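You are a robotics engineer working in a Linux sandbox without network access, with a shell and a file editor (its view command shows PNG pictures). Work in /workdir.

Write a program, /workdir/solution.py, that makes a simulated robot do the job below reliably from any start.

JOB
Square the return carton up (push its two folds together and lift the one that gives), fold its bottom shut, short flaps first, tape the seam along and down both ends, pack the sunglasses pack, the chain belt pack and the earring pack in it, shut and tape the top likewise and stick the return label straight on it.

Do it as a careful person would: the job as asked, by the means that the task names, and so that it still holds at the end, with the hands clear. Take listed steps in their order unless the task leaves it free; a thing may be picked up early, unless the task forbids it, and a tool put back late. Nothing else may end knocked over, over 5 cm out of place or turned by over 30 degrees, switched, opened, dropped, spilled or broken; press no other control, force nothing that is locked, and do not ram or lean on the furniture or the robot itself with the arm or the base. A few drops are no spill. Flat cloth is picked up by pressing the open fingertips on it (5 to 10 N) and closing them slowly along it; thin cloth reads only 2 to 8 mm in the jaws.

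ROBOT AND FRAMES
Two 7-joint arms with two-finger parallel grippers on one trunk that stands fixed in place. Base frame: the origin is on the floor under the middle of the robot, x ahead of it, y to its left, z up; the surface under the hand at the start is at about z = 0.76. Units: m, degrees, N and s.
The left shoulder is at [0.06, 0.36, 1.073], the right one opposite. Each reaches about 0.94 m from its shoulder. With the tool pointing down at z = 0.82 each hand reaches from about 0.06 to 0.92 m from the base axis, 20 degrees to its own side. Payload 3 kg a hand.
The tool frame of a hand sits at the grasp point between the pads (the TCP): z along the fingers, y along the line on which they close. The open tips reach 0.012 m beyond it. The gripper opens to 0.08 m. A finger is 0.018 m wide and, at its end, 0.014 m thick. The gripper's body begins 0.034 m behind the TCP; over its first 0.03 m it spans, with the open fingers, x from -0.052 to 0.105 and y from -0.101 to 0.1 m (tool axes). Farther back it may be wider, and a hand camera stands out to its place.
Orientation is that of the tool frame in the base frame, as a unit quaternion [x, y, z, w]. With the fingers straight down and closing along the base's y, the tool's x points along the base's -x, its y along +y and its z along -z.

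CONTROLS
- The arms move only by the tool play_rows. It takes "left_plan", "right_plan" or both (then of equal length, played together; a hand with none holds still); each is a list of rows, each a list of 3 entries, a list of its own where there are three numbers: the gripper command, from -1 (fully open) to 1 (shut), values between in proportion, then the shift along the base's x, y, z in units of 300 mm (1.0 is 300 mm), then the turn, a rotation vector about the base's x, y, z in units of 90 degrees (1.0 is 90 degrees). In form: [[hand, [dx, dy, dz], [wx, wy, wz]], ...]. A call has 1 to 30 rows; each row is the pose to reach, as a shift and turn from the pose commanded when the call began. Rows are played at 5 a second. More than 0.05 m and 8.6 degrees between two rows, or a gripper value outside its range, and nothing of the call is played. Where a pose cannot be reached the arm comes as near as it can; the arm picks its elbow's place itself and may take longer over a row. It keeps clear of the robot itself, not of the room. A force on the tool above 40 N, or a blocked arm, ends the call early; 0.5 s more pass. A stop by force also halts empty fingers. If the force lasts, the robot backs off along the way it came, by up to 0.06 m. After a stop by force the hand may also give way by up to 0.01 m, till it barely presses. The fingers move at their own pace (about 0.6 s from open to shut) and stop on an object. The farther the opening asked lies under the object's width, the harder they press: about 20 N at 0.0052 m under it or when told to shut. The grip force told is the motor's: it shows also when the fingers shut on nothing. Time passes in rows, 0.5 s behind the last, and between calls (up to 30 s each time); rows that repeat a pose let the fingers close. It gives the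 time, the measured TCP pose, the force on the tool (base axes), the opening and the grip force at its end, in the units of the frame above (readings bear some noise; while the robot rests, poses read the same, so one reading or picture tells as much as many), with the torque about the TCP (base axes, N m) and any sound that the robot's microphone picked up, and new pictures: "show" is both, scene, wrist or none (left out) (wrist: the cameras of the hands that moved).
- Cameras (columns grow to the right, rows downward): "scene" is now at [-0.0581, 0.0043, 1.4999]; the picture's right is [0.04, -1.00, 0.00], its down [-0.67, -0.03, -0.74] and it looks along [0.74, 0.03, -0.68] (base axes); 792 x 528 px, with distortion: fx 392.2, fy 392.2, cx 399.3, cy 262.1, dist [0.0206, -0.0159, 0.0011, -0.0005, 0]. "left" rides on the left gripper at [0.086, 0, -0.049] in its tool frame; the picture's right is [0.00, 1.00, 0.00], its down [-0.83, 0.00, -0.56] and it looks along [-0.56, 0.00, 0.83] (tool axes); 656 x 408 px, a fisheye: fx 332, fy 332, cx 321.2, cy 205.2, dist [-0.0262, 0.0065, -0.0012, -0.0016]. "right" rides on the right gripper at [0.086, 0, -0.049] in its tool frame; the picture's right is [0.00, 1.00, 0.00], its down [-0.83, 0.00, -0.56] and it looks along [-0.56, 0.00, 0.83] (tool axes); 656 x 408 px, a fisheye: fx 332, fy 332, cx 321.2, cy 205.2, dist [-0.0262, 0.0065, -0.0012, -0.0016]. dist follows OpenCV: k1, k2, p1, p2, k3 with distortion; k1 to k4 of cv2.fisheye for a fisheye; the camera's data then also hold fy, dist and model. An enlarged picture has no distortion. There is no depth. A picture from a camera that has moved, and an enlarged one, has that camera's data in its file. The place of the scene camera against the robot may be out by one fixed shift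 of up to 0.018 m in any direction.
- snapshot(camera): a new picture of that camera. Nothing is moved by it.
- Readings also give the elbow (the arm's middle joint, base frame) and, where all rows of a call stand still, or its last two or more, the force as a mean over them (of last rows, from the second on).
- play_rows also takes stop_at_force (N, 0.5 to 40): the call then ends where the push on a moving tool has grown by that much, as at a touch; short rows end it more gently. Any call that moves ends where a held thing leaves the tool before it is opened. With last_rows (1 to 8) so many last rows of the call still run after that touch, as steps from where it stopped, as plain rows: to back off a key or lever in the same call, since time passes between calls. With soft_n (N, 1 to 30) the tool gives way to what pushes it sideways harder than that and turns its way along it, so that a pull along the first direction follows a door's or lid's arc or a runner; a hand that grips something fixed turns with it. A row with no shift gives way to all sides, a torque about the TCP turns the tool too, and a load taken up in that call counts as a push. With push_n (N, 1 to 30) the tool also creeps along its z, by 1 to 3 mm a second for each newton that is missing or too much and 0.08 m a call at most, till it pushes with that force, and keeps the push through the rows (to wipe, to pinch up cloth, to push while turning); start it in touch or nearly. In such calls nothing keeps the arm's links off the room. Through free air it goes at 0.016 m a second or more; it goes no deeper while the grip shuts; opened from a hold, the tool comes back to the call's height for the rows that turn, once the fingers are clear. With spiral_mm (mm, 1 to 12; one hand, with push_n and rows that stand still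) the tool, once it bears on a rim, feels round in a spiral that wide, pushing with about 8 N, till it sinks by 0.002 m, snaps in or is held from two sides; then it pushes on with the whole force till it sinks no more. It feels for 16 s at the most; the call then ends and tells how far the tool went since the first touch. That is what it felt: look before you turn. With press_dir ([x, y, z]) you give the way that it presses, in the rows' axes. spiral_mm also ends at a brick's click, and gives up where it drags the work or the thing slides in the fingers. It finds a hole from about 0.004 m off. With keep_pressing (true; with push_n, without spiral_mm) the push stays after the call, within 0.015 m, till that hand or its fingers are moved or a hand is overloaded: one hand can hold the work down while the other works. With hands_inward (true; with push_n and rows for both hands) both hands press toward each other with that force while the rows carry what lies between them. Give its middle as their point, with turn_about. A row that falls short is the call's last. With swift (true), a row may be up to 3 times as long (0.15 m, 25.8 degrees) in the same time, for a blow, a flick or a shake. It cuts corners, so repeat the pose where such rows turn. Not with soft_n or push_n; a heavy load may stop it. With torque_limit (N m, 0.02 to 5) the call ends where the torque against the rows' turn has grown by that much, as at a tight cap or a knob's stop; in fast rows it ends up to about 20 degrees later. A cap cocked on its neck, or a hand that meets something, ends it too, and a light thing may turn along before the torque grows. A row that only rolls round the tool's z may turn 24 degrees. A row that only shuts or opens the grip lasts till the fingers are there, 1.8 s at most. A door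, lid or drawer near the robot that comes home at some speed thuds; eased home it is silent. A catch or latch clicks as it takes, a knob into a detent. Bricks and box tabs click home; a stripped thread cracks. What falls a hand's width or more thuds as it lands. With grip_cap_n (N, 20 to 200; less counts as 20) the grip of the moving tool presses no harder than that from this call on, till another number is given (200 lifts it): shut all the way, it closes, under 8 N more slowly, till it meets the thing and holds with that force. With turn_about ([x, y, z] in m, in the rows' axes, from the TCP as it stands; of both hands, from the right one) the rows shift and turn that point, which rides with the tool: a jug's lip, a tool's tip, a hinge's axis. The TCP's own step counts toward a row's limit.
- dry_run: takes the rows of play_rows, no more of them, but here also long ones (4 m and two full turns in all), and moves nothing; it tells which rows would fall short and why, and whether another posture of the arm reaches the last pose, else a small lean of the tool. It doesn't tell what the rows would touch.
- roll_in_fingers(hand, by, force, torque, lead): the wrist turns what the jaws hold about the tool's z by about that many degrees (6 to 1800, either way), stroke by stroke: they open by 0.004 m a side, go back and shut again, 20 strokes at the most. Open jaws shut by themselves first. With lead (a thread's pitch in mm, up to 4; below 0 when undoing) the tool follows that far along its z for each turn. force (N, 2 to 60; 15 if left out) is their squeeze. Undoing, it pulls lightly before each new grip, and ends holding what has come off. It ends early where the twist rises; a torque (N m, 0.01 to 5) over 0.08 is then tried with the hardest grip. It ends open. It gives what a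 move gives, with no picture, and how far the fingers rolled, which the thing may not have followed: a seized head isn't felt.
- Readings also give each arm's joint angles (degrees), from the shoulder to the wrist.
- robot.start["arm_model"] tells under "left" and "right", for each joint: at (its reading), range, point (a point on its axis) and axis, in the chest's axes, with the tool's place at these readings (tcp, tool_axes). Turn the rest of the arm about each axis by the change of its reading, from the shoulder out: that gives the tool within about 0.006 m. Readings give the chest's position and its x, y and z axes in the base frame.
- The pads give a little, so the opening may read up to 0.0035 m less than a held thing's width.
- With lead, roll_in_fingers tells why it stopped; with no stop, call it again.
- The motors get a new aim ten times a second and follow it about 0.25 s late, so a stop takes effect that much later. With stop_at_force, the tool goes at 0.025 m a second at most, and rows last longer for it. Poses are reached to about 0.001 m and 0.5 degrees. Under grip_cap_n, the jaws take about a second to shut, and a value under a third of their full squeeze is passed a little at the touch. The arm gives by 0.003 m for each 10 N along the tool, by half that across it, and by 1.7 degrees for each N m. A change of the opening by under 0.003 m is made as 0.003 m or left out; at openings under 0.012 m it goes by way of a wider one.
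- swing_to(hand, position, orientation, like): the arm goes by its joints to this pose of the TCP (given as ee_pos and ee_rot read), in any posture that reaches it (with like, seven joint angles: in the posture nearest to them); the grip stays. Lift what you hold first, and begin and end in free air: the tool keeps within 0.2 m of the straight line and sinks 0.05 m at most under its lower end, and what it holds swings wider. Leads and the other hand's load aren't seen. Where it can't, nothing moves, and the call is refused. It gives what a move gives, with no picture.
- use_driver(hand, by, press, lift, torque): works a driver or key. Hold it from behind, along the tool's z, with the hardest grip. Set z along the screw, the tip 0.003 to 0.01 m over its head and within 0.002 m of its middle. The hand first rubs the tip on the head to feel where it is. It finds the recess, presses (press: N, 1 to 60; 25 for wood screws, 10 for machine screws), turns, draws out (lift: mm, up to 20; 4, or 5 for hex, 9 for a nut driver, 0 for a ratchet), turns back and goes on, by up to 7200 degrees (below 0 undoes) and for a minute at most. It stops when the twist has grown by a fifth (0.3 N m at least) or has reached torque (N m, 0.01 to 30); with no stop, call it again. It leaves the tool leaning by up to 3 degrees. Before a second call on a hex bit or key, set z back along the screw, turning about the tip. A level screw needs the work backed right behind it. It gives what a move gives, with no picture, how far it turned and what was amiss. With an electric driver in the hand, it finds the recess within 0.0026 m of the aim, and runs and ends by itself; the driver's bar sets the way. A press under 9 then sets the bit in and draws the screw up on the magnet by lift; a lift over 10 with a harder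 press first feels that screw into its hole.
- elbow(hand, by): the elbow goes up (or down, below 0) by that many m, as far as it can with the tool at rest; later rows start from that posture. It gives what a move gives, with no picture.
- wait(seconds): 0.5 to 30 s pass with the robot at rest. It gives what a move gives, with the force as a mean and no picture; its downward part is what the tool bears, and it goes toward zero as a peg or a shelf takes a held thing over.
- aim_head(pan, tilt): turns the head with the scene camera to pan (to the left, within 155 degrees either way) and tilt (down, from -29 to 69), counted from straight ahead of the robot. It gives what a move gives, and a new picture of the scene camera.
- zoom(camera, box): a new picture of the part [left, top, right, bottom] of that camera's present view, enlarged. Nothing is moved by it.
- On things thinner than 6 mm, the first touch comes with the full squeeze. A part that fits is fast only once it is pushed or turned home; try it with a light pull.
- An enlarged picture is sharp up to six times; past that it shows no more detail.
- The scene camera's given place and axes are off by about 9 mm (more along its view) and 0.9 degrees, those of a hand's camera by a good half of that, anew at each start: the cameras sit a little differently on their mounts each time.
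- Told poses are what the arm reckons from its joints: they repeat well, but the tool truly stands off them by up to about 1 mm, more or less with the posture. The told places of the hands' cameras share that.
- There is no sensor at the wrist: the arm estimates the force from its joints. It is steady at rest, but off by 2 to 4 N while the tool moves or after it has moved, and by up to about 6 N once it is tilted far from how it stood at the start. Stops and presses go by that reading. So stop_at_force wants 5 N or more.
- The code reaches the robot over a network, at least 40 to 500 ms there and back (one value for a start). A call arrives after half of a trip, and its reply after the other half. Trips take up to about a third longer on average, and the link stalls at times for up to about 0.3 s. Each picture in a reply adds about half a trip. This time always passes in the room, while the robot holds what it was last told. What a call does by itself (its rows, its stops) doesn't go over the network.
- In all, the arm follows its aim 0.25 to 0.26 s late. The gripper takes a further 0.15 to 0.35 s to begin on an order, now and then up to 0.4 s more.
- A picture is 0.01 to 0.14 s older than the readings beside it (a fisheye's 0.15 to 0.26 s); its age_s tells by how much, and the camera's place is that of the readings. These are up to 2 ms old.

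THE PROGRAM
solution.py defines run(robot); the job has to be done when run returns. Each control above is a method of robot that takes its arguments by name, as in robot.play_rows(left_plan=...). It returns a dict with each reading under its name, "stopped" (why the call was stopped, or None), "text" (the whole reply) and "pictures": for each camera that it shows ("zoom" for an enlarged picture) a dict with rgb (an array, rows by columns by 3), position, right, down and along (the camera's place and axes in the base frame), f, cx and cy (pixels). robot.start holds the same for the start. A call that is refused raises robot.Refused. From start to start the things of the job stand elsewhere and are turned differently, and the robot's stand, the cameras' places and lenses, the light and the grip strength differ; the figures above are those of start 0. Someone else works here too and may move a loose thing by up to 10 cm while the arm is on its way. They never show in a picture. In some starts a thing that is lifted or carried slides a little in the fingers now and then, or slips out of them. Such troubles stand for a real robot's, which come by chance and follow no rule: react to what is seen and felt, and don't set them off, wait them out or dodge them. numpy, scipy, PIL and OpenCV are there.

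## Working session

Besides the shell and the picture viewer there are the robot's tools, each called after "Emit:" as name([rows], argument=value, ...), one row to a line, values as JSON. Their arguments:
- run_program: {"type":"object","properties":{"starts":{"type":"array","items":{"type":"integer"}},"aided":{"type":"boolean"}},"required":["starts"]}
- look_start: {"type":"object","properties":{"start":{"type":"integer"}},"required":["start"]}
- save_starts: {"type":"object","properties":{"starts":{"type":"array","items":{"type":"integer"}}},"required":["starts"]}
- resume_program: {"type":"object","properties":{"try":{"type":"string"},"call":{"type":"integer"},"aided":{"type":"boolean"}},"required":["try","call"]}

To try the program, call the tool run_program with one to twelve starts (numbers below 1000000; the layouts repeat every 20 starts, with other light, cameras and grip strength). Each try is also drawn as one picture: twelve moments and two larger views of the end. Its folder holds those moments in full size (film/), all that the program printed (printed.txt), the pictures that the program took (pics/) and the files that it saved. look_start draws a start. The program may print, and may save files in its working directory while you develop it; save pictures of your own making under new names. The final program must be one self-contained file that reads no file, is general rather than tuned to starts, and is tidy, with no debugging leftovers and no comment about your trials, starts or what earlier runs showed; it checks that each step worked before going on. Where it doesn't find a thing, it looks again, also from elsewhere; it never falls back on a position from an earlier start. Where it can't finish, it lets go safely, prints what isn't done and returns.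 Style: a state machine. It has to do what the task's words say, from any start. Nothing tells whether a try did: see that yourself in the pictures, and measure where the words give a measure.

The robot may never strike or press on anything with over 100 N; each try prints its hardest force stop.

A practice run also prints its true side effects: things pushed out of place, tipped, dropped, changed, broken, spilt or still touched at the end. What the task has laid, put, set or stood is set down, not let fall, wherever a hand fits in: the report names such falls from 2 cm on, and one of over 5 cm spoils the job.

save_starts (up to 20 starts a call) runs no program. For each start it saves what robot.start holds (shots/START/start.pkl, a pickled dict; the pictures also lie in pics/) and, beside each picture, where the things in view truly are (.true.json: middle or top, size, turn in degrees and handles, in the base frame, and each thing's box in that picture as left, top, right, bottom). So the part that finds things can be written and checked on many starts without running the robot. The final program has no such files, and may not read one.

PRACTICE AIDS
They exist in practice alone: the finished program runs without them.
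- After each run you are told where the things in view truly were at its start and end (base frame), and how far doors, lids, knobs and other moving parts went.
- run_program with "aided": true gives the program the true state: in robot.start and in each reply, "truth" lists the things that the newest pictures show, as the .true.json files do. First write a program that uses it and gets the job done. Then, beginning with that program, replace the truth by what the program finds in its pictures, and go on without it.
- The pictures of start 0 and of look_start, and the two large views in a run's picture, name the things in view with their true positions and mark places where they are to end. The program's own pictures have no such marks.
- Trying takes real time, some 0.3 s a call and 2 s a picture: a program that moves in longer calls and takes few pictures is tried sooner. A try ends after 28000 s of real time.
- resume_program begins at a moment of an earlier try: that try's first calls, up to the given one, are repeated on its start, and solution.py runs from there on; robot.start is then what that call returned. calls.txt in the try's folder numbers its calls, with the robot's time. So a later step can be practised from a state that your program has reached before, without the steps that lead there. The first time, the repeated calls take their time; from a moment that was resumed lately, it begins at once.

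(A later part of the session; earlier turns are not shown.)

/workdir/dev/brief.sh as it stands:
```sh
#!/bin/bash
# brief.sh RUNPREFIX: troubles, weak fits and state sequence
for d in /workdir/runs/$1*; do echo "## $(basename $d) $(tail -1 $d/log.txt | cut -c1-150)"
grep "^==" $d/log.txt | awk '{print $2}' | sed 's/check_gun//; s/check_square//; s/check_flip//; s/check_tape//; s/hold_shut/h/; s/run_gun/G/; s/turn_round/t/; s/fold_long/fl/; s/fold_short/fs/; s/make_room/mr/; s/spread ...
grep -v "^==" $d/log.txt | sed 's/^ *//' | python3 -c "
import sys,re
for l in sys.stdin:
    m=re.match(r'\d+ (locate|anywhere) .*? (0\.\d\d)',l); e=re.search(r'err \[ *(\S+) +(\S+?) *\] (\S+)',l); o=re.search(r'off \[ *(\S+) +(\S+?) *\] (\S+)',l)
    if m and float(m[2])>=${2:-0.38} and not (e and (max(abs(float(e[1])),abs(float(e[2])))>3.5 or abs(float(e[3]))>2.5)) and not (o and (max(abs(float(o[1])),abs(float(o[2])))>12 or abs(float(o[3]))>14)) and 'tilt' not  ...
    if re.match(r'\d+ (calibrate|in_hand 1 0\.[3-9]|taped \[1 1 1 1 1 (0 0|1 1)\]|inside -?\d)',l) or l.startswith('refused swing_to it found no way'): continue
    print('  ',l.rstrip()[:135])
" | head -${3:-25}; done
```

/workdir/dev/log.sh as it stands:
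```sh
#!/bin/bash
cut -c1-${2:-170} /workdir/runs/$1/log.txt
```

Emit:
run_program(starts=[41,42,43,44,45,46,47,49,52,55], aided=true)

```text
start 41: the program ran to its end; ended at 1099 s after 611 calls; force stops 2, the hardest at 40 N; side effects: none; picture: runs/063_start41/film.png
truly, at the start (base frame, m): return carton middle [0.624, -0.085, 0.762], turned -96.0 degrees; sunglasses pack middle [0.677, 0.113, 0.78], turned -74.0 degrees; return carton inside top [0.58, -0.081, 0.843], turned -96.0 degrees; chain belt pack middle [0.511, 0.087, 0.778], turned -94.0 degrees; earring pack middle [0.581, 0.265, 0.774], turned -17.0 degrees; return label middle [0.696, 0.246, 0.835], turned -89.0 degrees; label feeder middle [0.722, 0.247, 0.797], turned -89.0 degrees; return carton back wall middle [0.609, -0.244, 0.771], turned to 178.0 degrees (shut 90.0, open 0.0); return carton back bottom flap middle [0.518, -0.235, 0.771], turned to 0.0 degrees (shut 90.0, open 0.0); return carton right bottom flap middle [0.519, -0.266, 0.765], turned to -0.0 degrees (shut 90.0, open 0.0); return carton front bottom flap middle [0.534, -0.076, 0.762], turned to 0.0 degrees (shut 90.0, open 0.0); return carton left wall middle [0.627, -0.055, 0.768], turned to 2.0 degrees (shut 90.0, open 0.0); return carton left bottom flap middle [0.54, -0.046, 0.768], turned to 0.0 degrees (shut 90.0, open 0.0); return carton back top flap middle [0.7, -0.253, 0.771], turned to 0.0 degrees (shut 90.0, open 0.0); return carton front top flap middle [0.715, -0.094, 0.762], turned to 0.0 degrees (shut 90.0, open 0.0); return carton left top flap middle [0.714, -0.063, 0.768], turned to 0.0 degrees (shut 90.0, open 0.0)
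truly, at the end (base frame, m): return carton middle [0.514, -0.113, 0.812], turned 70.0 degrees; sunglasses pack middle [0.617, -0.071, 0.787], turned -108.0 degrees; return carton inside top [0.591, -0.141, 0.768], turned 70.0 degrees; chain belt pack middle [0.565, -0.209, 0.785], turned -112.0 degrees; earring pack middle [0.592, -0.14, 0.778], turned 70.0 degrees; return label middle [0.696, 0.246, 0.835], turned -89.0 degrees; return carton left top flap middle [0.542, -0.274, 0.887], turned to -47.7 degrees (shut 90.0, open 0.0)
truly, parts that move: return carton back wall turns from 90 (shut) to 0 (open) degrees: 178 at the start, 85.4 to 178 on the way, 90.2 at the end; return carton back bottom flap turns from 90 (shut) to 0 (open) degrees: 0 at the start, -0.4 to 90.3 on the way, 90.2 at the end; return carton right bottom flap turns from 90 (shut) to 0 (open) degrees: -0 at the start, -0 to 90.5 on the way, 89.9 at the end; return carton front bottom flap turns from 90 (shut) to 0 (open) degrees: 0 at the start, -0.7 to 90.3 on the way, 90.2 at the end; return carton left wall turns from 90 (shut) to 0 (open) degrees: 2 at the start, 2 to 94.6 on the way, 89.8 at the end; return carton left bottom flap turns from 90 (shut) to 0 (open) degrees: 0 at the start, 0 to 90.3 on the way, 89.9 at the end; return carton back top flap turns from 90 (shut) to 0 (open) degrees: 0 at the start, -74.4 to 1.5 on the way, -36.6 at the end; return carton front top flap turns from 90 (shut) to 0 (open) degrees: 0 at the start, -71.9 to 1.7 on the way, -35.3 at the end
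Trouble in pack: stopped in row 3 (left hand): the force on the tool passed its limit at 40 N (the readings ar
Trouble in pack: stopped in row 6 (left hand): the force on the tool passed its limit at 40 N (the readings ar
Trouble in pack: the earring is not where it was
Trouble in pack: stopped (right hand): the held thing left the tool; the commanded pose is now the measured on
Trouble in review: a pose is out of reach
Trouble in pack: a pose is out of reach
Trouble in review: a pose is out of reach
Trouble in review: a pose is out of reach
Trouble in review: a pose is out of reach
Trouble in review: a pose is out of reach
Trouble in review: a pose is out of reach
Trouble in review: a pose is out of reach
Trouble in review: a pose is out of reach
Not done: pack the earring; fold the top shut; tape the top; stick the label on

start 42: the program ran to its end; ended at 1831 s after 949 calls; force stops 1, the hardest at 40 N; side effects: none; picture: runs/063_start42/film.png
truly, at the start (base frame, m): return carton middle [0.653, -0.116, 0.762], turned -99.0 degrees; sunglasses pack middle [0.77, 0.119, 0.78], turned -98.0 degrees; return carton inside top [0.609, -0.109, 0.843], turned -99.0 degrees; chain belt pack middle [0.533, 0.151, 0.778], turned -52.0 degrees; earring pack middle [0.599, 0.269, 0.774], turned 178.0 degrees; return label middle [0.744, 0.247, 0.835], turned -97.0 degrees; label feeder middle [0.77, 0.244, 0.797], turned -97.0 degrees; return carton back bottom flap middle [0.538, -0.26, 0.771], turned to 0.0 degrees (shut 90.0, open 0.0); return carton back wall middle [0.628, -0.274, 0.771], turned to 178.0 degrees (shut 90.0, open 0.0); return carton front bottom flap middle [0.563, -0.102, 0.762], turned to 0.0 degrees (shut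 90.0, open 0.0); return carton left bottom flap middle [0.571, -0.073, 0.768], turned to 0.0 degrees (shut 90.0, open 0.0); return carton left wall middle [0.658, -0.086, 0.768], turned to 2.0 degrees (shut 90.0, open 0.0); return carton right bottom flap middle [0.537, -0.29, 0.765], turned to -0.0 degrees (shut 90.0, open 0.0); return carton back top flap middle [0.718, -0.288, 0.771], turned to 0.0 degrees (shut 90.0, open 0.0); return carton front top flap middle [0.743, -0.13, 0.762], turned to 0.0 degrees (shut 90.0, open 0.0); return carton left top flap middle [0.744, -0.1, 0.768], turned to 0.0 degrees (shut 90.0, open 0.0)
truly, at the end (base frame, m): return carton middle [0.651, -0.02, 0.812], turned -74.0 degrees; return label middle [0.534, -0.053, 0.865], turned -164.0 degrees
truly, parts that move: return carton back bottom flap turns from 90 (shut) to 0 (open) degrees: 0 at the start, -0.4 to 90.3 on the way, 90 at the end; return carton back wall turns from 90 (shut) to 0 (open) degrees: 178 at the start, 86 to 178 on the way, 90.3 at the end; return carton front bottom flap turns from 90 (shut) to 0 (open) degrees: 0 at the start, -0.9 to 90.3 on the way, 90 at the end; return carton left bottom flap turns from 90 (shut) to 0 (open) degrees: 0 at the start, 0 to 90.5 on the way, 89.7 at the end; return carton left wall turns from 90 (shut) to 0 (open) degrees: 2 at the start, 2 to 94 on the way, 89.7 at the end; return carton right bottom flap turns from 90 (shut) to 0 (open) degrees: -0 at the start, -0 to 90.6 on the way, 89.7 at the end; return carton back top flap turns from 90 (shut) to 0 (open) degrees: 0 at the start, -75.7 to 90.3 on the way, 90.2 at the end; return carton front top flap turns from 90 (shut) to 0 (open) degrees: 0 at the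 start, -70.6 to 90.3 on the way, 90.2 at the end
Trouble in run_gun: stopped in row 4 (right hand): the held thing left the tool; the commanded pose is now the
Trouble in fetch_gun: the gun is not where it was
Trouble in run_gun: stopped in row 5 (right hand): the held thing left the tool; the commanded pose is now the
Trouble in pack: stopped in row 6 (left hand): the force on the tool passed its limit at 40 N (the readings ar
Trouble in run_gun: stopped in row 5 (right hand): the held thing left the tool; the commanded pose is now the
Trouble in run_gun: stopped in row 5 (right hand): the held thing left the tool; the commanded pose is now the

start 43: the program ran to its end; ended at 266 s after 266 calls; force stops 2, the hardest at 59 N; side effects: none; picture: runs/063_start43/film.png
truly, at the start (base frame, m): return carton middle [0.442, -0.144, 0.762], turned -64.0 degrees; sunglasses pack middle [0.594, 0.143, 0.78], turned -82.0 degrees; return carton inside top [0.401, -0.164, 0.843], turned -64.0 degrees; chain belt pack middle [0.424, 0.124, 0.778], turned -62.0 degrees; earring pack middle [0.442, 0.247, 0.774], turned 60.0 degrees; return label middle [0.579, 0.279, 0.835], turned -97.0 degrees; return carton back top flap middle [0.593, -0.249, 0.771], turned to 0.0 degrees (shut 90.0, open 0.0); label feeder middle [0.605, 0.276, 0.797], turned -97.0 degrees; return carton back wall middle [0.511, -0.289, 0.771], turned to 178.0 degrees (shut 90.0, open 0.0); return carton front top flap middle [0.524, -0.105, 0.762], turned to 0.0 degrees (shut 90.0, open 0.0); return carton left top flap middle [0.507, -0.079, 0.768], turned to 0.0 degrees (shut 90.0, open 0.0); leaflet middle [0.82, -0.15, 0.893], turned -90.0 degrees; return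 carton left wall middle [0.428, -0.117, 0.768], turned to 2.0 degrees (shut 90.0, open 0.0); return carton back bottom flap middle [0.428, -0.328, 0.771], turned to 0.0 degrees (shut 90.0, open 0.0); return carton front bottom flap middle [0.359, -0.184, 0.762], turned to 0.0 degrees (shut 90.0, open 0.0); return carton left bottom flap middle [0.35, -0.155, 0.768], turned to 0.0 degrees (shut 90.0, open 0.0)
truly, at the end (base frame, m): return carton middle [0.431, -0.198, 0.891], turned -132.0 degrees; sunglasses pack middle [0.594, 0.143, 0.78], turned -82.0 degrees; return carton inside top [0.493, -0.252, 0.936], turned -132.0 degrees; chain belt pack middle [0.424, 0.124, 0.778], turned -62.0 degrees; earring pack middle [0.442, 0.247, 0.774], turned 60.0 degrees; return label middle [0.579, 0.279, 0.835], turned -97.0 degrees; return carton back bottom flap middle [0.533, -0.296, 0.976], turned to 33.2 degrees (shut 90.0, open 0.0); return carton right bottom flap middle [0.444, -0.309, 0.939], turned to 88.4 degrees (shut 90.0, open 0.0); return carton front bottom flap middle [0.45, -0.214, 0.974], turned to 37.5 degrees (shut 90.0, open 0.0); return carton right wall middle [0.416, -0.338, 0.891], turned to 87.6 degrees (shut 90.0, open 0.0); return carton back wall middle [0.55, -0.311, 0.891], turned to 92.4 degrees (shut 90.0, open 0.0); return carton left bottom flap middle [0.537, -0.2, 0.939], turned to 88.5 degrees (shut 90.0, open 0.0)
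truly, parts that move: return carton back top flap turns from 90 (shut) to 0 (open) degrees: 0 at the start, 0 to 3.9 on the way, 1.3 at the end; return carton back wall turns from 90 (shut) to 0 (open) degrees: 178 at the start, 85.8 to 178 on the way, 92.4 at the end; return carton front top flap turns from 90 (shut) to 0 (open) degrees: 0 at the start, 0 to 0.7 on the way, 0.1 at the end; return carton left top flap turns from 90 (shut) to 0 (open) degrees: 0 at the start, 0 to 0 on the way, 0 at the end; return carton left wall turns from 90 (shut) to 0 (open) degrees: 2 at the start, 2 to 94.2 on the way, 87.6 at the end; return carton back bottom flap turns from 90 (shut) to 0 (open) degrees: 0 at the start, -0.5 to 71.7 on the way, 33.2 at the end; return carton front bottom flap turns from 90 (shut) to 0 (open) degrees: 0 at the start, 0 to 70.3 on the way, 37.5 at the end; return carton left bottom flap turns from 90 (shut) to 0 (open) degrees: 0 at the start, 0 to 91.3 on the way, 88.5 at the end
Trouble in fold_long: stopped in row 5 (right hand): the force on the tool passed its limit at 52 N (the readi
Trouble in review: stopped in row 1 (right hand): the force on the tool passed its limit at 59 N (the readings
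Trouble in align: a pose is out of reach
Trouble in align: a pose is out of reach
Trouble in align: a pose is out of reach
Trouble in align: a pose is out of reach
Trouble in align: a pose is out of reach
Trouble in align: a pose is out of reach
Trouble in align: a pose is out of reach
Trouble in align: a pose is out of reach
Trouble in align: a pose is out of reach
Not done: tape the bottom; pack the sunglasses; pack the chain belt; pack the earring; fold the top shut; tape the top;

start 44: the program ran to its end; ended at 1276 s after 557 calls; force stops 0; side effects: none; picture: runs/063_start44/film.png
truly, at the start (base frame, m): return carton middle [0.576, -0.169, 0.762], turned -93.0 degrees; sunglasses pack middle [0.717, 0.073, 0.78], turned -89.0 degrees; return carton inside top [0.531, -0.167, 0.843], turned -93.0 degrees; chain belt pack middle [0.533, 0.075, 0.778], turned 137.0 degrees; earring pack middle [0.537, 0.192, 0.774], turned -92.0 degrees; return label middle [0.672, 0.253, 0.835], turned -119.0 degrees; return carton left bottom flap middle [0.49, -0.134, 0.768], turned to 0.0 degrees (shut 90.0, open 0.0); return carton front bottom flap middle [0.484, -0.164, 0.762], turned to 0.0 degrees (shut 90.0, open 0.0); return carton left wall middle [0.577, -0.139, 0.768], turned to 2.0 degrees (shut 90.0, open 0.0); return carton back bottom flap middle [0.476, -0.324, 0.771], turned to 0.0 degrees (shut 90.0, open 0.0); return carton back wall middle [0.567, -0.329, 0.771], turned to 178.0 degrees (shut 90.0, open 0.0); return carton left top flap middle [0.665, -0.143, 0.768], turned to 0.0 degrees (shut 90.0, open 0.0); return carton front top flap middle [0.667, -0.174, 0.762], turned to 0.0 degrees (shut 90.0, open 0.0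); return carton right bottom flap middle [0.479, -0.354, 0.765], turned to -0.0 degrees (shut 90.0, open 0.0); return carton back top flap middle [0.659, -0.333, 0.771], turned to 0.0 degrees (shut 90.0, open 0.0); label feeder middle [0.695, 0.241, 0.797], turned -119.0 degrees
truly, at the end (base frame, m): return carton middle [0.607, -0.075, 0.812], turned -73.0 degrees; return label middle [0.492, -0.11, 0.865], turned -163.0 degrees
truly, parts that move: return carton left bottom flap turns from 90 (shut) to 0 (open) degrees: 0 at the start, 0 to 91.5 on the way, 89.7 at the end; return carton front bottom flap turns from 90 (shut) to 0 (open) degrees: 0 at the start, -0.5 to 90.2 on the way, 90 at the end; return carton left wall turns from 90 (shut) to 0 (open) degrees: 2 at the start, 2 to 94.5 on the way, 89.8 at the end; return carton back bottom flap turns from 90 (shut) to 0 (open) degrees: 0 at the start, 0 to 90.3 on the way, 90 at the end; return carton back wall turns from 90 (shut) to 0 (open) degrees: 178 at the start, 85.5 to 178 on the way, 90.2 at the end; return carton left top flap turns from 90 (shut) to 0 (open) degrees: 0 at the start, -94.6 to 91.3 on the way, 89.9 at the end; return carton front top flap turns from 90 (shut) to 0 (open) degrees: 0 at the start, -72.1 to 90.3 on the way, 90.2 at the end; return carton right bottom flap turns from 90 (shut) to 0 (open) degrees: -0 at the start, -0 to 91.5 on the way, 89.7 at the end

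start 45: the program ran to its end; ended at 995 s after 528 calls; force stops 1, the hardest at 42 N; side effects: none; picture: runs/063_start45/film.png
truly, at the start (base frame, m): return carton middle [0.513, -0.127, 0.762], turned -77.0 degrees; sunglasses pack middle [0.629, 0.102, 0.78], turned -91.0 degrees; return carton inside top [0.469, -0.137, 0.843], turned -77.0 degrees; chain belt pack middle [0.461, 0.123, 0.778], turned 66.0 degrees; earring pack middle [0.536, 0.237, 0.774], turned -143.0 degrees; return label middle [0.644, 0.253, 0.835], turned -82.0 degrees; return carton back wall middle [0.547, -0.283, 0.771], turned to 178.0 degrees (shut 90.0, open 0.0); return carton back top flap middle [0.637, -0.263, 0.771], turned to 0.0 degrees (shut 90.0, open 0.0); return carton back bottom flap middle [0.458, -0.303, 0.771], turned to 0.0 degrees (shut 90.0, open 0.0); label feeder middle [0.67, 0.257, 0.797], turned -82.0 degrees; return carton front top flap middle [0.602, -0.107, 0.762], turned to 0.0 degrees (shut 90.0, open 0.0); return carton left wall middle [0.506, -0.098, 0.768], turned to 2.0 degrees (shut 90.0, open 0.0); blue tape gun middle [0.611, -0.505, 0.789], turned 7.0 degrees; return carton left top flap middle [0.591, -0.079, 0.768], turned to 0.0 degrees (shut 90.0, open 0.0); return carton front bottom flap middle [0.423, -0.147, 0.762], turned to 0.0 degrees (shut 90.0, open 0.0); leaflet middle [0.87, -0.15, 0.893], turned -90.0 degrees
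truly, at the end (base frame, m): return carton middle [0.615, -0.129, 0.891], turned 109.0 degrees; sunglasses pack middle [0.629, 0.102, 0.78], turned -91.0 degrees; return carton inside top [0.538, -0.156, 0.936], turned 109.0 degrees; chain belt pack middle [0.461, 0.123, 0.778], turned 66.0 degrees; earring pack middle [0.536, 0.237, 0.774], turned -143.0 degrees; return label middle [0.644, 0.253, 0.835], turned -82.0 degrees; return carton left bottom flap middle [0.561, -0.223, 0.938], turned to 90.0 degrees (shut 90.0, open 0.0); return carton back bottom flap middle [0.499, -0.17, 0.942], turned to 90.3 degrees (shut 90.0, open 0.0); return carton left wall middle [0.575, -0.261, 0.891], turned to 89.9 degrees (shut 90.0, open 0.0)
truly, parts that move: return carton back wall turns from 90 (shut) to 0 (open) degrees: 178 at the start, 86 to 178 on the way, 90.1 at the end; return carton back top flap turns from 90 (shut) to 0 (open) degrees: 0 at the start, -1.5 to 2.4 on the way, -0.4 at the end; return carton back bottom flap turns from 90 (shut) to 0 (open) degrees: 0 at the start, -1 to 90.3 on the way, 90.3 at the end; return carton front top flap turns from 90 (shut) to 0 (open) degrees: 0 at the start, 0 to 1.9 on the way, 1 at the end; return carton left wall turns from 90 (shut) to 0 (open) degrees: 2 at the start, 2 to 94 on the way, 89.9 at the end; return carton left top flap turns from 90 (shut) to 0 (open) degrees: 0 at the start, 0 to 16.1 on the way, 16.1 at the end; return carton front bottom flap turns from 90 (shut) to 0 (open) degrees: 0 at the start, -0.7 to 90.3 on the way, 90.3 at the end; return carton left bottom flap turns from 90 (shut) to 0 (open) degrees: 0 at the start, 0 to 91 on the way, 90 at the end
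Trouble in fold_long: stopped in row 5 (right hand): the force on the tool passed its limit at 42 N (the readi
Trouble in run_gun: stopped in row 10 (right hand): the held thing left the tool; the commanded pose is now th
Trouble in check_gun: the gun is not where it was
Trouble in check_gun: the gun is not where it was
Trouble in check_gun: the gun is not where it was
Trouble in check_gun: the gun is not where it was
Trouble in check_gun: the gun is not where it was
Trouble in check_gun: the gun is not where it was
Trouble in check_gun: the gun is not where it was
Not done: tape the bottom; pack the sunglasses; pack the chain belt; pack the earring; fold the top shut; tape the top;

start 46: the program ran to its end; ended at 1001 s after 578 calls; force stops 0; side effects: none; picture: runs/063_start46/film.png
truly, at the start (base frame, m): return carton middle [0.529, -0.203, 0.762], turned -75.0 degrees; sunglasses pack middle [0.646, 0.076, 0.78], turned -102.0 degrees; return carton inside top [0.486, -0.215, 0.843], turned -75.0 degrees; chain belt pack middle [0.488, 0.101, 0.778], turned -109.0 degrees; earring pack middle [0.486, 0.229, 0.774], turned -125.0 degrees; return label middle [0.609, 0.231, 0.835], turned -79.0 degrees; label feeder middle [0.635, 0.236, 0.797], turned -79.0 degrees; return carton left bottom flap middle [0.437, -0.197, 0.768], turned to 0.0 degrees (shut 90.0, open 0.0); return carton front bottom flap middle [0.441, -0.227, 0.762], turned to 0.0 degrees (shut 90.0, open 0.0); return carton left wall middle [0.521, -0.174, 0.768], turned to 2.0 degrees (shut 90.0, open 0.0); return carton back bottom flap middle [0.483, -0.381, 0.771], turned to 0.0 degrees (shut 90.0, open 0.0); return carton back wall middle [0.571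, -0.357, 0.771], turned to 178.0 degrees (shut 90.0, open 0.0); return carton left top flap middle [0.605, -0.151, 0.768], turned to 0.0 degrees (shut 90.0, open 0.0); return carton front top flap middle [0.617, -0.179, 0.762], turned to 0.0 degrees (shut 90.0, open 0.0); return carton back top flap middle [0.659, -0.333, 0.771], turned to 0.0 degrees (shut 90.0, open 0.0); blue tape gun middle [0.597, -0.551, 0.789], turned 0.0 degrees
truly, at the end (base frame, m): return carton middle [0.622, -0.194, 0.812], turned -69.0 degrees; return label middle [0.513, -0.235, 0.865], turned -159.0 degrees; return carton right top flap middle [0.571, -0.289, 0.859], turned to 90.0 degrees (shut 90.0, open 0.0)
truly, parts that move: return carton left bottom flap turns from 90 (shut) to 0 (open) degrees: 0 at the start, 0 to 91.3 on the way, 89.7 at the end; return carton front bottom flap turns from 90 (shut) to 0 (open) degrees: 0 at the start, 0 to 90.3 on the way, 90 at the end; return carton left wall turns from 90 (shut) to 0 (open) degrees: 2 at the start, 2 to 94.4 on the way, 89.8 at the end; return carton back bottom flap turns from 90 (shut) to 0 (open) degrees: 0 at the start, 0 to 90.3 on the way, 90 at the end; return carton back wall turns from 90 (shut) to 0 (open) degrees: 178 at the start, 85.6 to 178 on the way, 90.2 at the end; return carton left top flap turns from 90 (shut) to 0 (open) degrees: 0 at the start, -94.1 to 91.2 on the way, 90 at the end; return carton front top flap turns from 90 (shut) to 0 (open) degrees: 0 at the start, -71.9 to 90.3 on the way, 90.2 at the end; return carton back top flap turns from 90 (shut) to 0 (open) degrees: 0 at the start, -75.6 to 90.3 on the way, 90.2 at the end

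start 47: the program ran to its end; ended at 1133 s after 610 calls; force stops 0; side effects: none; picture: runs/063_start47/film.png
truly, at the start (base frame, m): return carton middle [0.594, -0.145, 0.762], turned -69.0 degrees; sunglasses pack middle [0.723, 0.138, 0.78], turned -76.0 degrees; return carton inside top [0.552, -0.161, 0.843], turned -69.0 degrees; chain belt pack middle [0.49, 0.11, 0.778], turned 39.0 degrees; earring pack middle [0.509, 0.247, 0.774], turned -11.0 degrees; return label middle [0.693, 0.291, 0.835], turned -93.0 degrees; label feeder middle [0.719, 0.289, 0.797], turned -93.0 degrees; return carton back bottom flap middle [0.565, -0.327, 0.771], turned to 0.0 degrees (shut 90.0, open 0.0); return carton back wall middle [0.65, -0.295, 0.771], turned to 178.0 degrees (shut 90.0, open 0.0); return carton back top flap middle [0.736, -0.262, 0.771], turned to 0.0 degrees (shut 90.0, open 0.0); return carton front bottom flap middle [0.509, -0.177, 0.762], turned to 0.0 degrees (shut 90.0, open 0.0); return carton left top flap middle [0.665, -0.086, 0.768], turned to 0.0 degrees (shut 90.0, open 0.0); return carton left bottom flap middle [0.502, -0.147, 0.768], turned to 0.0 degrees (shut 90.0, open 0.0); return carton left wall middle [0.583, -0.117, 0.768], turned to 2.0 degrees (shut 90.0, open 0.0); blue tape gun middle [0.655, -0.495, 0.789], turned 7.0 degrees; return carton front top flap middle [0.68, -0.113, 0.762], turned to 0.0 degrees (shut 90.0, open 0.0)
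truly, at the end (base frame, m): return carton middle [0.519, -0.196, 0.891], turned -68.0 degrees; sunglasses pack middle [0.723, 0.138, 0.78], turned -76.0 degrees; return carton inside top [0.595, -0.165, 0.936], turned -68.0 degrees; chain belt pack middle [0.49, 0.11, 0.778], turned 39.0 degrees; earring pack middle [0.509, 0.247, 0.774], turned -11.0 degrees; return label middle [0.693, 0.291, 0.835], turned -93.0 degrees; return carton right bottom flap middle [0.623, -0.232, 0.938], turned to 90.0 degrees (shut 90.0, open 0.0); return carton front bottom flap middle [0.557, -0.18, 0.942], turned to 90.2 degrees (shut 90.0, open 0.0); return carton right wall middle [0.638, -0.27, 0.891], turned to 88.6 degrees (shut 90.0, open 0.0)
truly, parts that move: return carton back bottom flap turns from 90 (shut) to 0 (open) degrees: 0 at the start, -0.5 to 90.3 on the way, 90.3 at the end; return carton back wall turns from 90 (shut) to 0 (open) degrees: 178 at the start, 86 to 178 on the way, 91.4 at the end; return carton back top flap turns from 90 (shut) to 0 (open) degrees: 0 at the start, 0 to 2.5 on the way, 1.7 at the end; return carton front bottom flap turns from 90 (shut) to 0 (open) degrees: 0 at the start, -1 to 90.3 on the way, 90.2 at the end; return carton left top flap turns from 90 (shut) to 0 (open) degrees: 0 at the start, 0 to 0 on the way, 0 at the end; return carton left bottom flap turns from 90 (shut) to 0 (open) degrees: 0 at the start, 0 to 90 on the way, 90 at the end; return carton left wall turns from 90 (shut) to 0 (open) degrees: 2 at the start, 2 to 94 on the way, 88.6 at the end; return carton front top flap turns from 90 (shut) to 0 (open) degrees: 0 at the start, -0.5 to 1.1 on the way, -0.1 at the end
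Trouble in run_gun: stopped (right hand): the held thing left the tool; the commanded pose is now the measured
Trouble in run_gun: stopped (right hand): the held thing left the tool; the commanded pose is now the measured
Not done: tape the bottom; pack the sunglasses; pack the chain belt; pack the earring; fold the top shut; tape the top;

start 49: the program ran to its end; ended at 893 s after 534 calls; force stops 0; side effects: none; picture: runs/063_start49/film.png
truly, at the start (base frame, m): return carton middle [0.541, -0.143, 0.762], turned -69.0 degrees; sunglasses pack middle [0.667, 0.047, 0.78], turned -92.0 degrees; return carton inside top [0.499, -0.159, 0.843], turned -69.0 degrees; chain belt pack middle [0.481, 0.062, 0.778], turned 174.0 degrees; earring pack middle [0.545, 0.17, 0.774], turned -179.0 degrees; return label middle [0.653, 0.196, 0.835], turned -88.0 degrees; return carton back wall middle [0.598, -0.292, 0.771], turned to 178.0 degrees (shut 90.0, open 0.0); return carton back bottom flap middle [0.512, -0.325, 0.771], turned to 0.0 degrees (shut 90.0, open 0.0); label feeder middle [0.679, 0.197, 0.797], turned -88.0 degrees; return carton back top flap middle [0.683, -0.26, 0.771], turned to 0.0 degrees (shut 90.0, open 0.0); return carton front bottom flap middle [0.455, -0.176, 0.762], turned to 0.0 degrees (shut 90.0, open 0.0); return carton left wall middle [0.53, -0.115, 0.768], turned to 2.0 degrees (shut 90.0, open 0.0); return carton left bottom flap middle [0.448, -0.146, 0.768], turned to 0.0 degrees (shut 90.0, open 0.0); return carton front top flap middle [0.626, -0.11, 0.762], turned to 0.0 degrees (shut 90.0, open 0.0); return carton left top flap middle [0.612, -0.084, 0.768], turned to 0.0 degrees (shut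 90.0, open 0.0); blue tape gun middle [0.601, -0.55, 0.789], turned 12.0 degrees
truly, at the end (base frame, m): return carton middle [0.484, -0.168, 0.812], turned 71.0 degrees; sunglasses pack middle [0.585, -0.121, 0.787], turned -106.0 degrees; return carton inside top [0.561, -0.195, 0.768], turned 71.0 degrees; chain belt pack middle [0.537, -0.268, 0.785], turned 71.0 degrees; earring pack middle [0.559, -0.199, 0.778], turned -108.0 degrees; return label middle [0.653, 0.196, 0.835], turned -88.0 degrees; return carton left top flap middle [0.515, -0.329, 0.887], turned to -46.9 degrees (shut 90.0, open 0.0)
truly, parts that move: return carton back wall turns from 90 (shut) to 0 (open) degrees: 178 at the start, 86.6 to 178 on the way, 90.1 at the end; return carton back bottom flap turns from 90 (shut) to 0 (open) degrees: 0 at the start, -0.6 to 90.3 on the way, 90.2 at the end; return carton back top flap turns from 90 (shut) to 0 (open) degrees: 0 at the start, -74.6 to 1.4 on the way, -36.3 at the end; return carton front bottom flap turns from 90 (shut) to 0 (open) degrees: 0 at the start, -0.2 to 90.3 on the way, 90.2 at the end; return carton left wall turns from 90 (shut) to 0 (open) degrees: 2 at the start, 2 to 93.4 on the way, 89.9 at the end; return carton left bottom flap turns from 90 (shut) to 0 (open) degrees: 0 at the start, 0 to 90.9 on the way, 89.9 at the end; return carton front top flap turns from 90 (shut) to 0 (open) degrees: 0 at the start, -71.7 to 1 on the way, -34.7 at the end; return carton left top flap turns from 90 (shut) to 0 (open) degrees: 0 at the start, -93.8 to 1.6 on the way, -46.9 at the end
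Trouble in pack: a pose is out of reach
Trouble in review: a pose is out of reach
Trouble in review: a pose is out of reach
Trouble in review: a pose is out of reach
Trouble in review: a pose is out of reach
Trouble in review: a pose is out of reach
Trouble in review: a pose is out of reach
Trouble in review: a pose is out of reach
Trouble in review: a pose is out of reach
Trouble in review: a pose is out of reach
Trouble in review: a pose is out of reach
Not done: pack the earring; fold the top shut; tape the top; stick the label on

start 52: the program ran to its end; ended at 998 s after 566 calls; force stops 0; side effects: none; picture: runs/063_start52/film.png
truly, at the start (base frame, m): return carton middle [0.645, -0.072, 0.762], turned -67.0 degrees; sunglasses pack middle [0.728, 0.196, 0.78], turned -98.0 degrees; return carton inside top [0.604, -0.09, 0.843], turned -67.0 degrees; chain belt pack middle [0.572, 0.14, 0.778], turned -29.0 degrees; earring pack middle [0.583, 0.298, 0.774], turned -148.0 degrees; return label middle [0.715, 0.327, 0.835], turned -101.0 degrees; return carton left bottom flap middle [0.552, -0.079, 0.768], turned to 0.0 degrees (shut 90.0, open 0.0); return carton front bottom flap middle [0.561, -0.108, 0.762], turned to 0.0 degrees (shut 90.0, open 0.0); return carton left wall middle [0.633, -0.045, 0.768], turned to 2.0 degrees (shut 90.0, open 0.0); return carton back bottom flap middle [0.624, -0.255, 0.771], turned to 0.0 degrees (shut 90.0, open 0.0); return carton back wall middle [0.708, -0.219, 0.771], turned to 178.0 degrees (shut 90.0, open 0.0); return carton left top flap middle [0.713, -0.01, 0.768], turned to 0.0 degrees (shut 90.0, open 0.0); return carton front top flap middle [0.728, -0.036, 0.762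], turned to 0.0 degrees (shut 90.0, open 0.0); label feeder middle [0.741, 0.322, 0.797], turned -101.0 degrees; return carton back top flap middle [0.792, -0.183, 0.771], turned to 0.0 degrees (shut 90.0, open 0.0)
truly, at the end (base frame, m): return carton middle [0.709, -0.06, 0.891], turned 110.0 degrees; sunglasses pack middle [0.728, 0.196, 0.78], turned -98.0 degrees; return carton inside top [0.632, -0.087, 0.936], turned 110.0 degrees; chain belt pack middle [0.572, 0.14, 0.778], turned -29.0 degrees; earring pack middle [0.583, 0.298, 0.774], turned -148.0 degrees; return label middle [0.715, 0.327, 0.835], turned -101.0 degrees
truly, parts that move: return carton left bottom flap turns from 90 (shut) to 0 (open) degrees: 0 at the start, 0 to 90.8 on the way, 89.9 at the end; return carton front bottom flap turns from 90 (shut) to 0 (open) degrees: 0 at the start, -1 to 90.3 on the way, 90.1 at the end; return carton left wall turns from 90 (shut) to 0 (open) degrees: 2 at the start, 2 to 94.1 on the way, 89.8 at the end; return carton back bottom flap turns from 90 (shut) to 0 (open) degrees: 0 at the start, -0.3 to 90.3 on the way, 90.2 at the end; return carton back wall turns from 90 (shut) to 0 (open) degrees: 178 at the start, 85.9 to 178 on the way, 90.2 at the end; return carton left top flap turns from 90 (shut) to 0 (open) degrees: 0 at the start, 0 to 1.5 on the way, 1.5 at the end; return carton front top flap turns from 90 (shut) to 0 (open) degrees: 0 at the start, -0.1 to 1.9 on the way, 1 at the end; return carton back top flap turns from 90 (shut) to 0 (open) degrees: 0 at the start, -1.4 to 1.2 on the way, -0.3 at the end
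Trouble in run_gun: stopped (right hand): the held thing left the tool; the commanded pose is now the measured
Trouble in check_gun: the gun is not where it was
Not done: tape the bottom; pack the sunglasses; pack the chain belt; pack the earring; fold the top shut; tape the top;

start 55: the program ran to its end; ended at 1103 s after 638 calls; force stops 0; side effects: none; picture: runs/063_start55/film.png
truly, at the start (base frame, m): return carton middle [0.654, -0.096, 0.762], turned -97.0 degrees; sunglasses pack middle [0.748, 0.15, 0.78], turned -85.0 degrees; return carton inside top [0.61, -0.091, 0.843], turned -97.0 degrees; chain belt pack middle [0.568, 0.105, 0.778], turned -48.0 degrees; earring pack middle [0.603, 0.267, 0.774], turned 151.0 degrees; return label middle [0.725, 0.289, 0.835], turned -91.0 degrees; return carton back bottom flap middle [0.545, -0.244, 0.771], turned to 0.0 degrees (shut 90.0, open 0.0); return carton right bottom flap middle [0.545, -0.275, 0.765], turned to -0.0 degrees (shut 90.0, open 0.0); return carton back wall middle [0.635, -0.255, 0.771], turned to 178.0 degrees (shut 90.0, open 0.0); label feeder middle [0.751, 0.289, 0.797], turned -91.0 degrees; return carton front bottom flap middle [0.563, -0.085, 0.762], turned to 0.0 degrees (shut 90.0, open 0.0); return carton left bottom flap middle [0.571, -0.056, 0.768], turned to 0.0 degrees (shut 90.0, open 0.0); return carton left wall middle [0.657, -0.066, 0.768], turned to 2.0 degrees (shut 90.0, open 0.0); return carton back top flap middle [0.726, -0.266, 0.771], turned to 0.0 degrees (shut 90.0, open 0.0); return carton front top flap middle [0.745, -0.107, 0.762], turned to 0.0 degrees (shut 90.0, open 0.0); return carton left top flap middle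 [0.744, -0.076, 0.768], turned to 0.0 degrees (shut 90.0, open 0.0)
truly, at the end (base frame, m): return carton middle [0.681, -0.09, 0.812], turned -70.0 degrees; return label middle [0.568, -0.13, 0.865], turned -160.0 degrees
truly, parts that move: return carton back bottom flap turns from 90 (shut) to 0 (open) degrees: 0 at the start, -0.5 to 90.3 on the way, 90 at the end; return carton right bottom flap turns from 90 (shut) to 0 (open) degrees: -0 at the start, -0 to 90.4 on the way, 89.7 at the end; return carton back wall turns from 90 (shut) to 0 (open) degrees: 178 at the start, 86 to 178 on the way, 90.3 at the end; return carton front bottom flap turns from 90 (shut) to 0 (open) degrees: 0 at the start, -0.8 to 90.3 on the way, 90 at the end; return carton left bottom flap turns from 90 (shut) to 0 (open) degrees: 0 at the start, 0 to 90.4 on the way, 89.7 at the end; return carton left wall turns from 90 (shut) to 0 (open) degrees: 2 at the start, 2 to 94 on the way, 89.7 at the end; return carton back top flap turns from 90 (shut) to 0 (open) degrees: 0 at the start, -74.1 to 90.3 on the way, 90.2 at the end; return carton front top flap turns from 90 (shut) to 0 (open) degrees: 0 at the start, -70.9 to 90.3 on the way, 90.2 at the end
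Trouble in run_gun: stopped in row 5 (right hand): the held thing left the tool; the commanded pose is now the
```

```bash
cd /workdir
dev/brief.sh 063_start41 0.38 16; dev/brief.sh 063_start49 0.38 8; dev/brief.sh 063_start43 0.38 10; dev/brief.sh 063_start44; dev/brief.sh 063_start46;  dev/brief.sh 063_start55
```

```text
## 063_start41 == END ['pack the earring', 'fold the top shut', 'tape the top', 'stick the label on'] call 609 t=1099.0 rt=1819
survey mr mr square fs fl fl align h G t h G flip sp sp sp pack review pack pack pack pack review pack pack pack review pack pack review review pack review review review review review review review give_up END 
   4 anywhere flat carton 0.44 [ 0.625 -0.163  0.76 ] -95 err [9.  1.7] 0.9
   15 anywhere flat carton 0.42 [ 0.618 -0.159  0.76 ] -96 err [2.5 5.1] 0.1 cpu 12
   23 locate flat carton 0.46 [ 0.619 -0.162] -95 off [1. 1.] 0 err [3.7 2.4] 0.7
   49 locate carton 0.51 [ 0.577 -0.11 ] 71 off [-13.   3.] -3 [ 2  0 -1  2 -2] err [0.6 2.6] -0.2 LW=87
   ! stopped 285 play_rows stopped in row 3 (left hand): the force on the tool passed its limit at 40 N (the readings are from after the s
   at pack:1750>shove:1388>move:300
   Trouble in pack: stopped in row 3 (left hand): the force on the tool passed its limit at 40 N (the readings are from after the stop); t
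   320 locate sunglasses 0.48 [0.698 0.096] 37 off [-13.  -1.] -27 err [1.  1.4] -0.4
   ! stopped 363 play_rows stopped in row 6 (left hand): the force on the tool passed its limit at 40 N (the readings are from after the s
   at pack:1750>shove:1387>move:300
   Trouble in pack: stopped in row 6 (left hand): the force on the tool passed its limit at 40 N (the readings are from after the stop); t
   ! stopped 412 play_rows stopped in row 13 (right hand): the force on the tool changed by as much as was asked; the commanded pose now l
   423 locate earring 0.20 NO [0.581 0.266] 73 off [-1. -1.] 0 err [-0.3  1. ] -0.1
   at pack:1750>shove:1384>see:1180
   Trouble in pack: the earring is not where it was
   ! stopped 464 swing_to stopped (right hand): the held thing left the tool; the commanded pose is now the measured one
## 063_start49 == END ['pack the earring', 'fold the top shut', 'tape the top', 'stick the label on'] call 534 t=892.6 rt=1606
survey mr mr square fs fl fl align h G t h G flip sp sp sp pack pack pack pack pack pack review review review review review review review review review review give_up END 
   4 anywhere flat carton 0.46 [ 0.565 -0.216  0.76 ] -69 err [-4.3  1.8] -0.0
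   15 anywhere earring 0.36 [0.557 0.159 0.76 ] -1 err [ 12.1 -10.9] 88.4 cpu 5
   25 anywhere earring 0.27 [0.535 0.175 0.76 ] 89 err [-10.3   5.2] -2.1
   25 anywhere earring 0.23 [0.52  0.173 0.76 ] 71 err [-24.8   3.3] -20.1
   25 recover 1 0.23 [ 0.52   0.173 70.927] cpu 13
   58 locate carton 0.51 [ 0.545 -0.169] 70 off [-16.  -1.] -4 [3 0 2 0 0] err [ 0.9 -0.3] 0.1 LW=87
   400 inside None 0.54 [ 0.561 -0.195 71.008]
   at pack:1768>search:1222>peer:1205>bring:344
## 063_start43 == END ['tape the bottom', 'pack the sunglasses', 'pack the chain belt', 'pack the earring', 'fold the top shut', 'tape the top', 'stick the label on'
survey mr mr square fs fl review review fl align review align review align review align review align review align review align review align review align give_up END 
   52 locate carton 0.56 [ 0.484 -0.169] 71 off [-13.  -2.] -3 [3 0 0 0 0] err [ 1.1 -1.7] 0.1 LW=87
   ! stopped 88 play_rows stopped in row 5 (right hand): the force on the tool passed its limit at 52 N (the readings are from after the s
   at fold_long:1586>both:1423>move:300
   Trouble in fold_long: stopped in row 5 (right hand): the force on the tool passed its limit at 52 N (the readings are from after the st
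   ! stopped 90 play_rows stopped in row 1 (right hand): the force on the tool passed its limit at 59 N (the readings are from after the s
   at review:1306>let_go:1298>grip:308>move:300
   Trouble in review: stopped in row 1 (right hand): the force on the tool passed its limit at 59 N (the readings are from after the stop)
   98 locate carton 0.54 [ 0.49  -0.256] 48 off [  7. -88.] -22 [ 2 88 88 37 33] err [ 1.3 -0.3] 0.3 Bb=33 Fb=38 Lb=88 Rb=88
   at align:1480>carry:1457>approach:1197>bring:344
   Trouble in align: a pose is out of reach
## 063_start44 == END [] call 557 t=1271.8 rt=2136
survey mr square fs fl fl align h G t h G flip sp sp sp pack pack pack pack fs fl fl align h G t h G peel stick cl END 
   4 anywhere flat carton 0.51 [ 0.563 -0.253  0.76 ] -93 err [-8.9 -4.3] -0.3
   15 anywhere flat carton 0.46 [ 0.568 -0.253  0.76 ] -93 err [-3.6 -3.9] 0.4 cpu 12
   31 locate carton 0.59 [ 0.549 -0.201] 72 off [-14.  -2.] -2 [ 4  0  0  0 -1] err [0.5 0.1] 0.6 LW=87
   556 locate carton 0.53 [ 0.529 -0.099] 108 off [-34.  98.] -2 [ 0 88 88 88 88] err [ 0.5 -0.3] 0.5
   557 paper [-0.0011  0.     -0.0544] 0.55 [-0.001  0.    -0.054]
## 063_start46 == END [] call 578 t=1000.1 rt=1870
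survey mr mr square fs fl fl align h G t h G flip sp sp sp pack pack pack pack fs fl fl align h G t h G peel stick cl END 
   4 anywhere flat carton 0.51 [ 0.544 -0.28   0.76 ] -75 err [-5.3  0.3] -0.1
   578 paper [-0.0015  0.0028 -0.4171] 0.45 [-0.001  0.003 -0.417]
## 063_start55 == END [] call 638 t=1101.3 rt=2063
survey mr square fs fl fl align h G t h G flip sp sp sp pack pack pack pack pack pack pack fs fl fl align h G t h G review h G peel stick cl END 
   4 anywhere flat carton 0.52 [ 0.641 -0.17   0.76 ] -97 err [-3.5  5.8] 0.4
   15 anywhere flat carton 0.49 [ 0.64  -0.171  0.76 ] -97 err [-4.   4.7] 0.5 cpu 12
   31 locate carton 0.54 [ 0.59  -0.125] 70 off [-15.  -0.] -4 [ 2  1  0  0 -1] err [-0.3  1.6] 0.2 LW=87
   ! stopped 525 play_rows stopped in row 5 (right hand): the held thing left the tool; the commanded pose is now the measured one
   at run_gun:1646>move:300
   Trouble in run_gun: stopped in row 5 (right hand): the held thing left the tool; the commanded pose is now the measured one
   546 anywhere gun 0.29 [ 0.714 -0.53   0.81 ] 40  cpu 10
   546 anywhere gun 0.30 [ 0.726 -0.544  0.805] 30  cpu 10
   546 recover 1 0.30 [ 0.726 -0.544 30.318] cpu 41
   554 taped [0 0 0 0 1 1 1] 0.53 [  0.604  -0.121 109.92 ]
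   638 paper [-0.0011 -0.0015 -0.193 ] 0.53 [-0.001 -0.002 -0.193]
```

```bash
cd /workdir; for r in 45 47 52; do dev/brief.sh 063_start$r 0.38 1 | head -2; dev/log.sh 063_start$r 140 | sed 's/^ *//' | awk '/held thing left/{n++} n>=1' | grep -v "locate \(label\|sung\|chain\|earr\)\|^Trouble\|locate carton 0.[4-9].*off \[ *-\?[0-9]\. *-\?[0-9]\.\]" | head -28; done
```

```text
## 063_start45 == END ['tape the bottom', 'pack the sunglasses', 'pack the chain belt', 'pack the earring', 'fold the top shut', 'tape the top', 'stick the label on'
survey mr mr square fs fl review fl align h G t h G review fetch_gun fetch_gun review review review review review review review give_up END 
! stopped 234 play_rows stopped in row 10 (right hand): the held thing left the tool; the commanded pose is now the measured one
at run_gun:1653>move:300
== review call 234 t=434.1 rt=856
255 anywhere gun 0.19 [ 0.752 -0.439  0.789] 147  cpu 13
255 anywhere gun 0.22 [ 0.928 -0.768  0.786] 103  cpu 11
255 anywhere gun 0.49 [ 0.735 -0.439  0.81 ] 161  cpu 12
255 anywhere gun 0.29 [ 0.732 -0.443  0.805] 162  cpu 13
255 recover 1 0.29 [  0.732  -0.443 161.938] cpu 49
255 locate gun 0.50 [ 0.735 -0.44 ] 161 off [ 0. -0.] 0 
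== check_gun call 264 t=462.6 rt=977
267 locate gun 0.42 [ 0.735 -0.44 ] 161 off [ 0. -1.] 0 
== fetch_gun call 267 t=462.6 rt=982
272 locate gun 0.45 [ 0.735 -0.44 ] 161 off [-0.  0.] -1 err [0.9 1. ] -0.1 tilt 90
283 anywhere gun 0.21 [ 0.781 -0.404  0.789] 131  cpu 16
283 anywhere gun 0.24 [ 0.939 -0.759  0.786] 87  cpu 14
283 anywhere gun 0.52 [ 0.756 -0.392  0.81 ] 148  cpu 15
283 anywhere gun 0.27 [ 0.753 -0.395  0.805] 149  cpu 13
283 recover 1 0.27 [  0.753  -0.395 148.75 ] cpu 58
283 locate gun 0.51 [ 0.756 -0.392] 148 off [-0.  0.] -0 
== check_gun call 283 t=522.5 rt=1079
286 locate gun 0.50 [ 0.756 -0.392] 148 off [-0. -1.] 0 
== fetch_gun call 286 t=522.5 rt=1104
291 locate gun 0.50 [ 0.755 -0.393] 147 off [-0. -0.] -1 err [0.4 0.4] 0.0 tilt 90
302 anywhere gun 0.26 [ 0.788 -0.356  0.789] 112  cpu 19
302 anywhere gun 0.24 [ 0.828 -0.339  0.786] 109  cpu 17
302 anywhere gun 0.30 [ 0.78  -0.364  0.81 ] 129  cpu 17
302 anywhere gun 0.27 [ 0.772 -0.371  0.805] 132  cpu 18
302 recover 0 0.27 [  0.772  -0.371 132.13 ] cpu 71
## 063_start47 == END ['tape the bottom', 'pack the sunglasses', 'pack the chain belt', 'pack the earring', 'fold the top shut', 'tape the top', 'stick the label on'
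survey mr mr square fs fl fl align h G h G h G h G h align h G review fetch_gun h G h G h G review fetch_gun h G give_up END 
! stopped 326 swing_to stopped (right hand): the held thing left the tool; the commanded pose is now the measured one
at run_gun:1657>go:366>swing:441
== review call 326 t=614.5 rt=1214
348 anywhere gun 0.61 [ 0.68  -0.519  0.789] 3  cpu 20
348 anywhere gun 0.37 [ 0.684 -0.56   0.786] 1  cpu 19
348 anywhere gun 0.26 [ 0.68  -0.533  0.81 ] 9  cpu 19
348 anywhere gun 0.27 [ 0.687 -0.525  0.805] 8  cpu 18
348 recover 1 0.27 [ 0.687 -0.525  8.036] cpu 75
348 locate gun 0.61 [ 0.68  -0.519] 3 off [0. 0.] 0 
== check_gun call 357 t=645.4 rt=1421
360 locate gun 0.52 [ 0.68 -0.52] 3 off [-1. -0.] -0 
== fetch_gun call 360 t=645.4 rt=1426
369 locate gun 0.58 [ 0.68 -0.52] 3 off [ 1. -0.] 0 err [-0.5 -0.1] 0.0
== check_gun call 379 t=707.4 rt=1462
382 locate gun 0.60 [ 0.656 -0.495] 7 off [ 1. -0.] -0 err [-0.3  0.3] -0.3
== check_tape call 382 t=707.4 rt=1466
387 taped [0 0 1 1 1 0 0] 0.53 [  0.593  -0.169 112.519]
== hold_shut call 387 t=712.4 rt=1477
== run_gun call 394 t=728.0 rt=1494
403 locate gun 0.56 [ 0.656 -0.495] 7 off [-0. -1.] -0 err [-0.5 -0.2] -0.4
413 in_hand 1 0.36 [-1.000e-03 -2.000e-03  2.439e+00]
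== check_gun call 426 t=789.4 rt=1617
429 locate gun 0.56 [ 0.657 -0.494] 7 off [2. 0.] 0 err [-0.4 -0.9] 0.1
== check_tape call 429 t=789.4 rt=1621
435 taped [0 0 1 1 1 0 0] 0.55 [  0.594  -0.168 112.681]
== hold_shut call 435 t=801.1 rt=1635
== run_gun call 442 t=814.9 rt=1650
447 locate gun 0.57 [ 0.657 -0.494] 7 off [0. 0.] 0 err [-0.3 -0.8] 0.3
## 063_start52 == END ['tape the bottom', 'pack the sunglasses', 'pack the chain belt', 'pack the earring', 'fold the top shut', 'tape the top', 'stick the label on'
survey mr mr square fs fl fl align h G t h G h G h G h G h G h G h G h G h G review review give_up END 
! stopped 501 swing_to stopped (right hand): the held thing left the tool; the commanded pose is now the measured one
at run_gun:1657>go:366>swing:441
== review call 501 t=883.6 rt=1645
523 anywhere gun 0.19 [ 0.689 -0.194  0.789] 89  cpu 11
523 anywhere gun 0.21 [ 0.994 -0.723  0.786] 109  cpu 9
523 anywhere gun 0.28 [ 0.634 -0.199  0.81 ] -77  cpu 10
523 anywhere gun 0.28 [ 0.681 -0.172  0.805] -77  cpu 9
523 recover 0 0.28 [ 6.81000e-01 -1.72000e-01  2.82679e+02] cpu 39
== check_gun call 532 t=912.0 rt=1761
535 locate gun 0.12 NO [ 0.669 -0.332] 16 off [-74. 102.] 8 
at check_gun:1664>see:1180
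== review call 535 t=912.0 rt=1765
546 locate gun 0.12 NO [ 0.67  -0.332] 16 off [-73. 102.] 8 
556 anywhere gun 0.19 [ 0.677 -0.206  0.789] 91  cpu 11
556 anywhere gun 0.21 [ 0.994 -0.722  0.786] 109  cpu 10
556 anywhere gun 0.28 [ 0.634 -0.199  0.81 ] -77  cpu 9
556 anywhere gun 0.29 [ 0.684 -0.183  0.805] -77  cpu 9
556 recover 0 0.29 [ 6.8400e-01 -1.8300e-01  2.8316e+02] cpu 40
== give_up call 565 t=963.6 rt=1880
Not done: tape the bottom; pack the sunglasses; pack the chain belt; pack the earring; fold the top shut; tape the top; stick the label on; 
== END ['tape the bottom', 'pack the sunglasses', 'pack the chain belt', 'pack the earring', 'fold the top shut', 'tape the top', 'stick the
```

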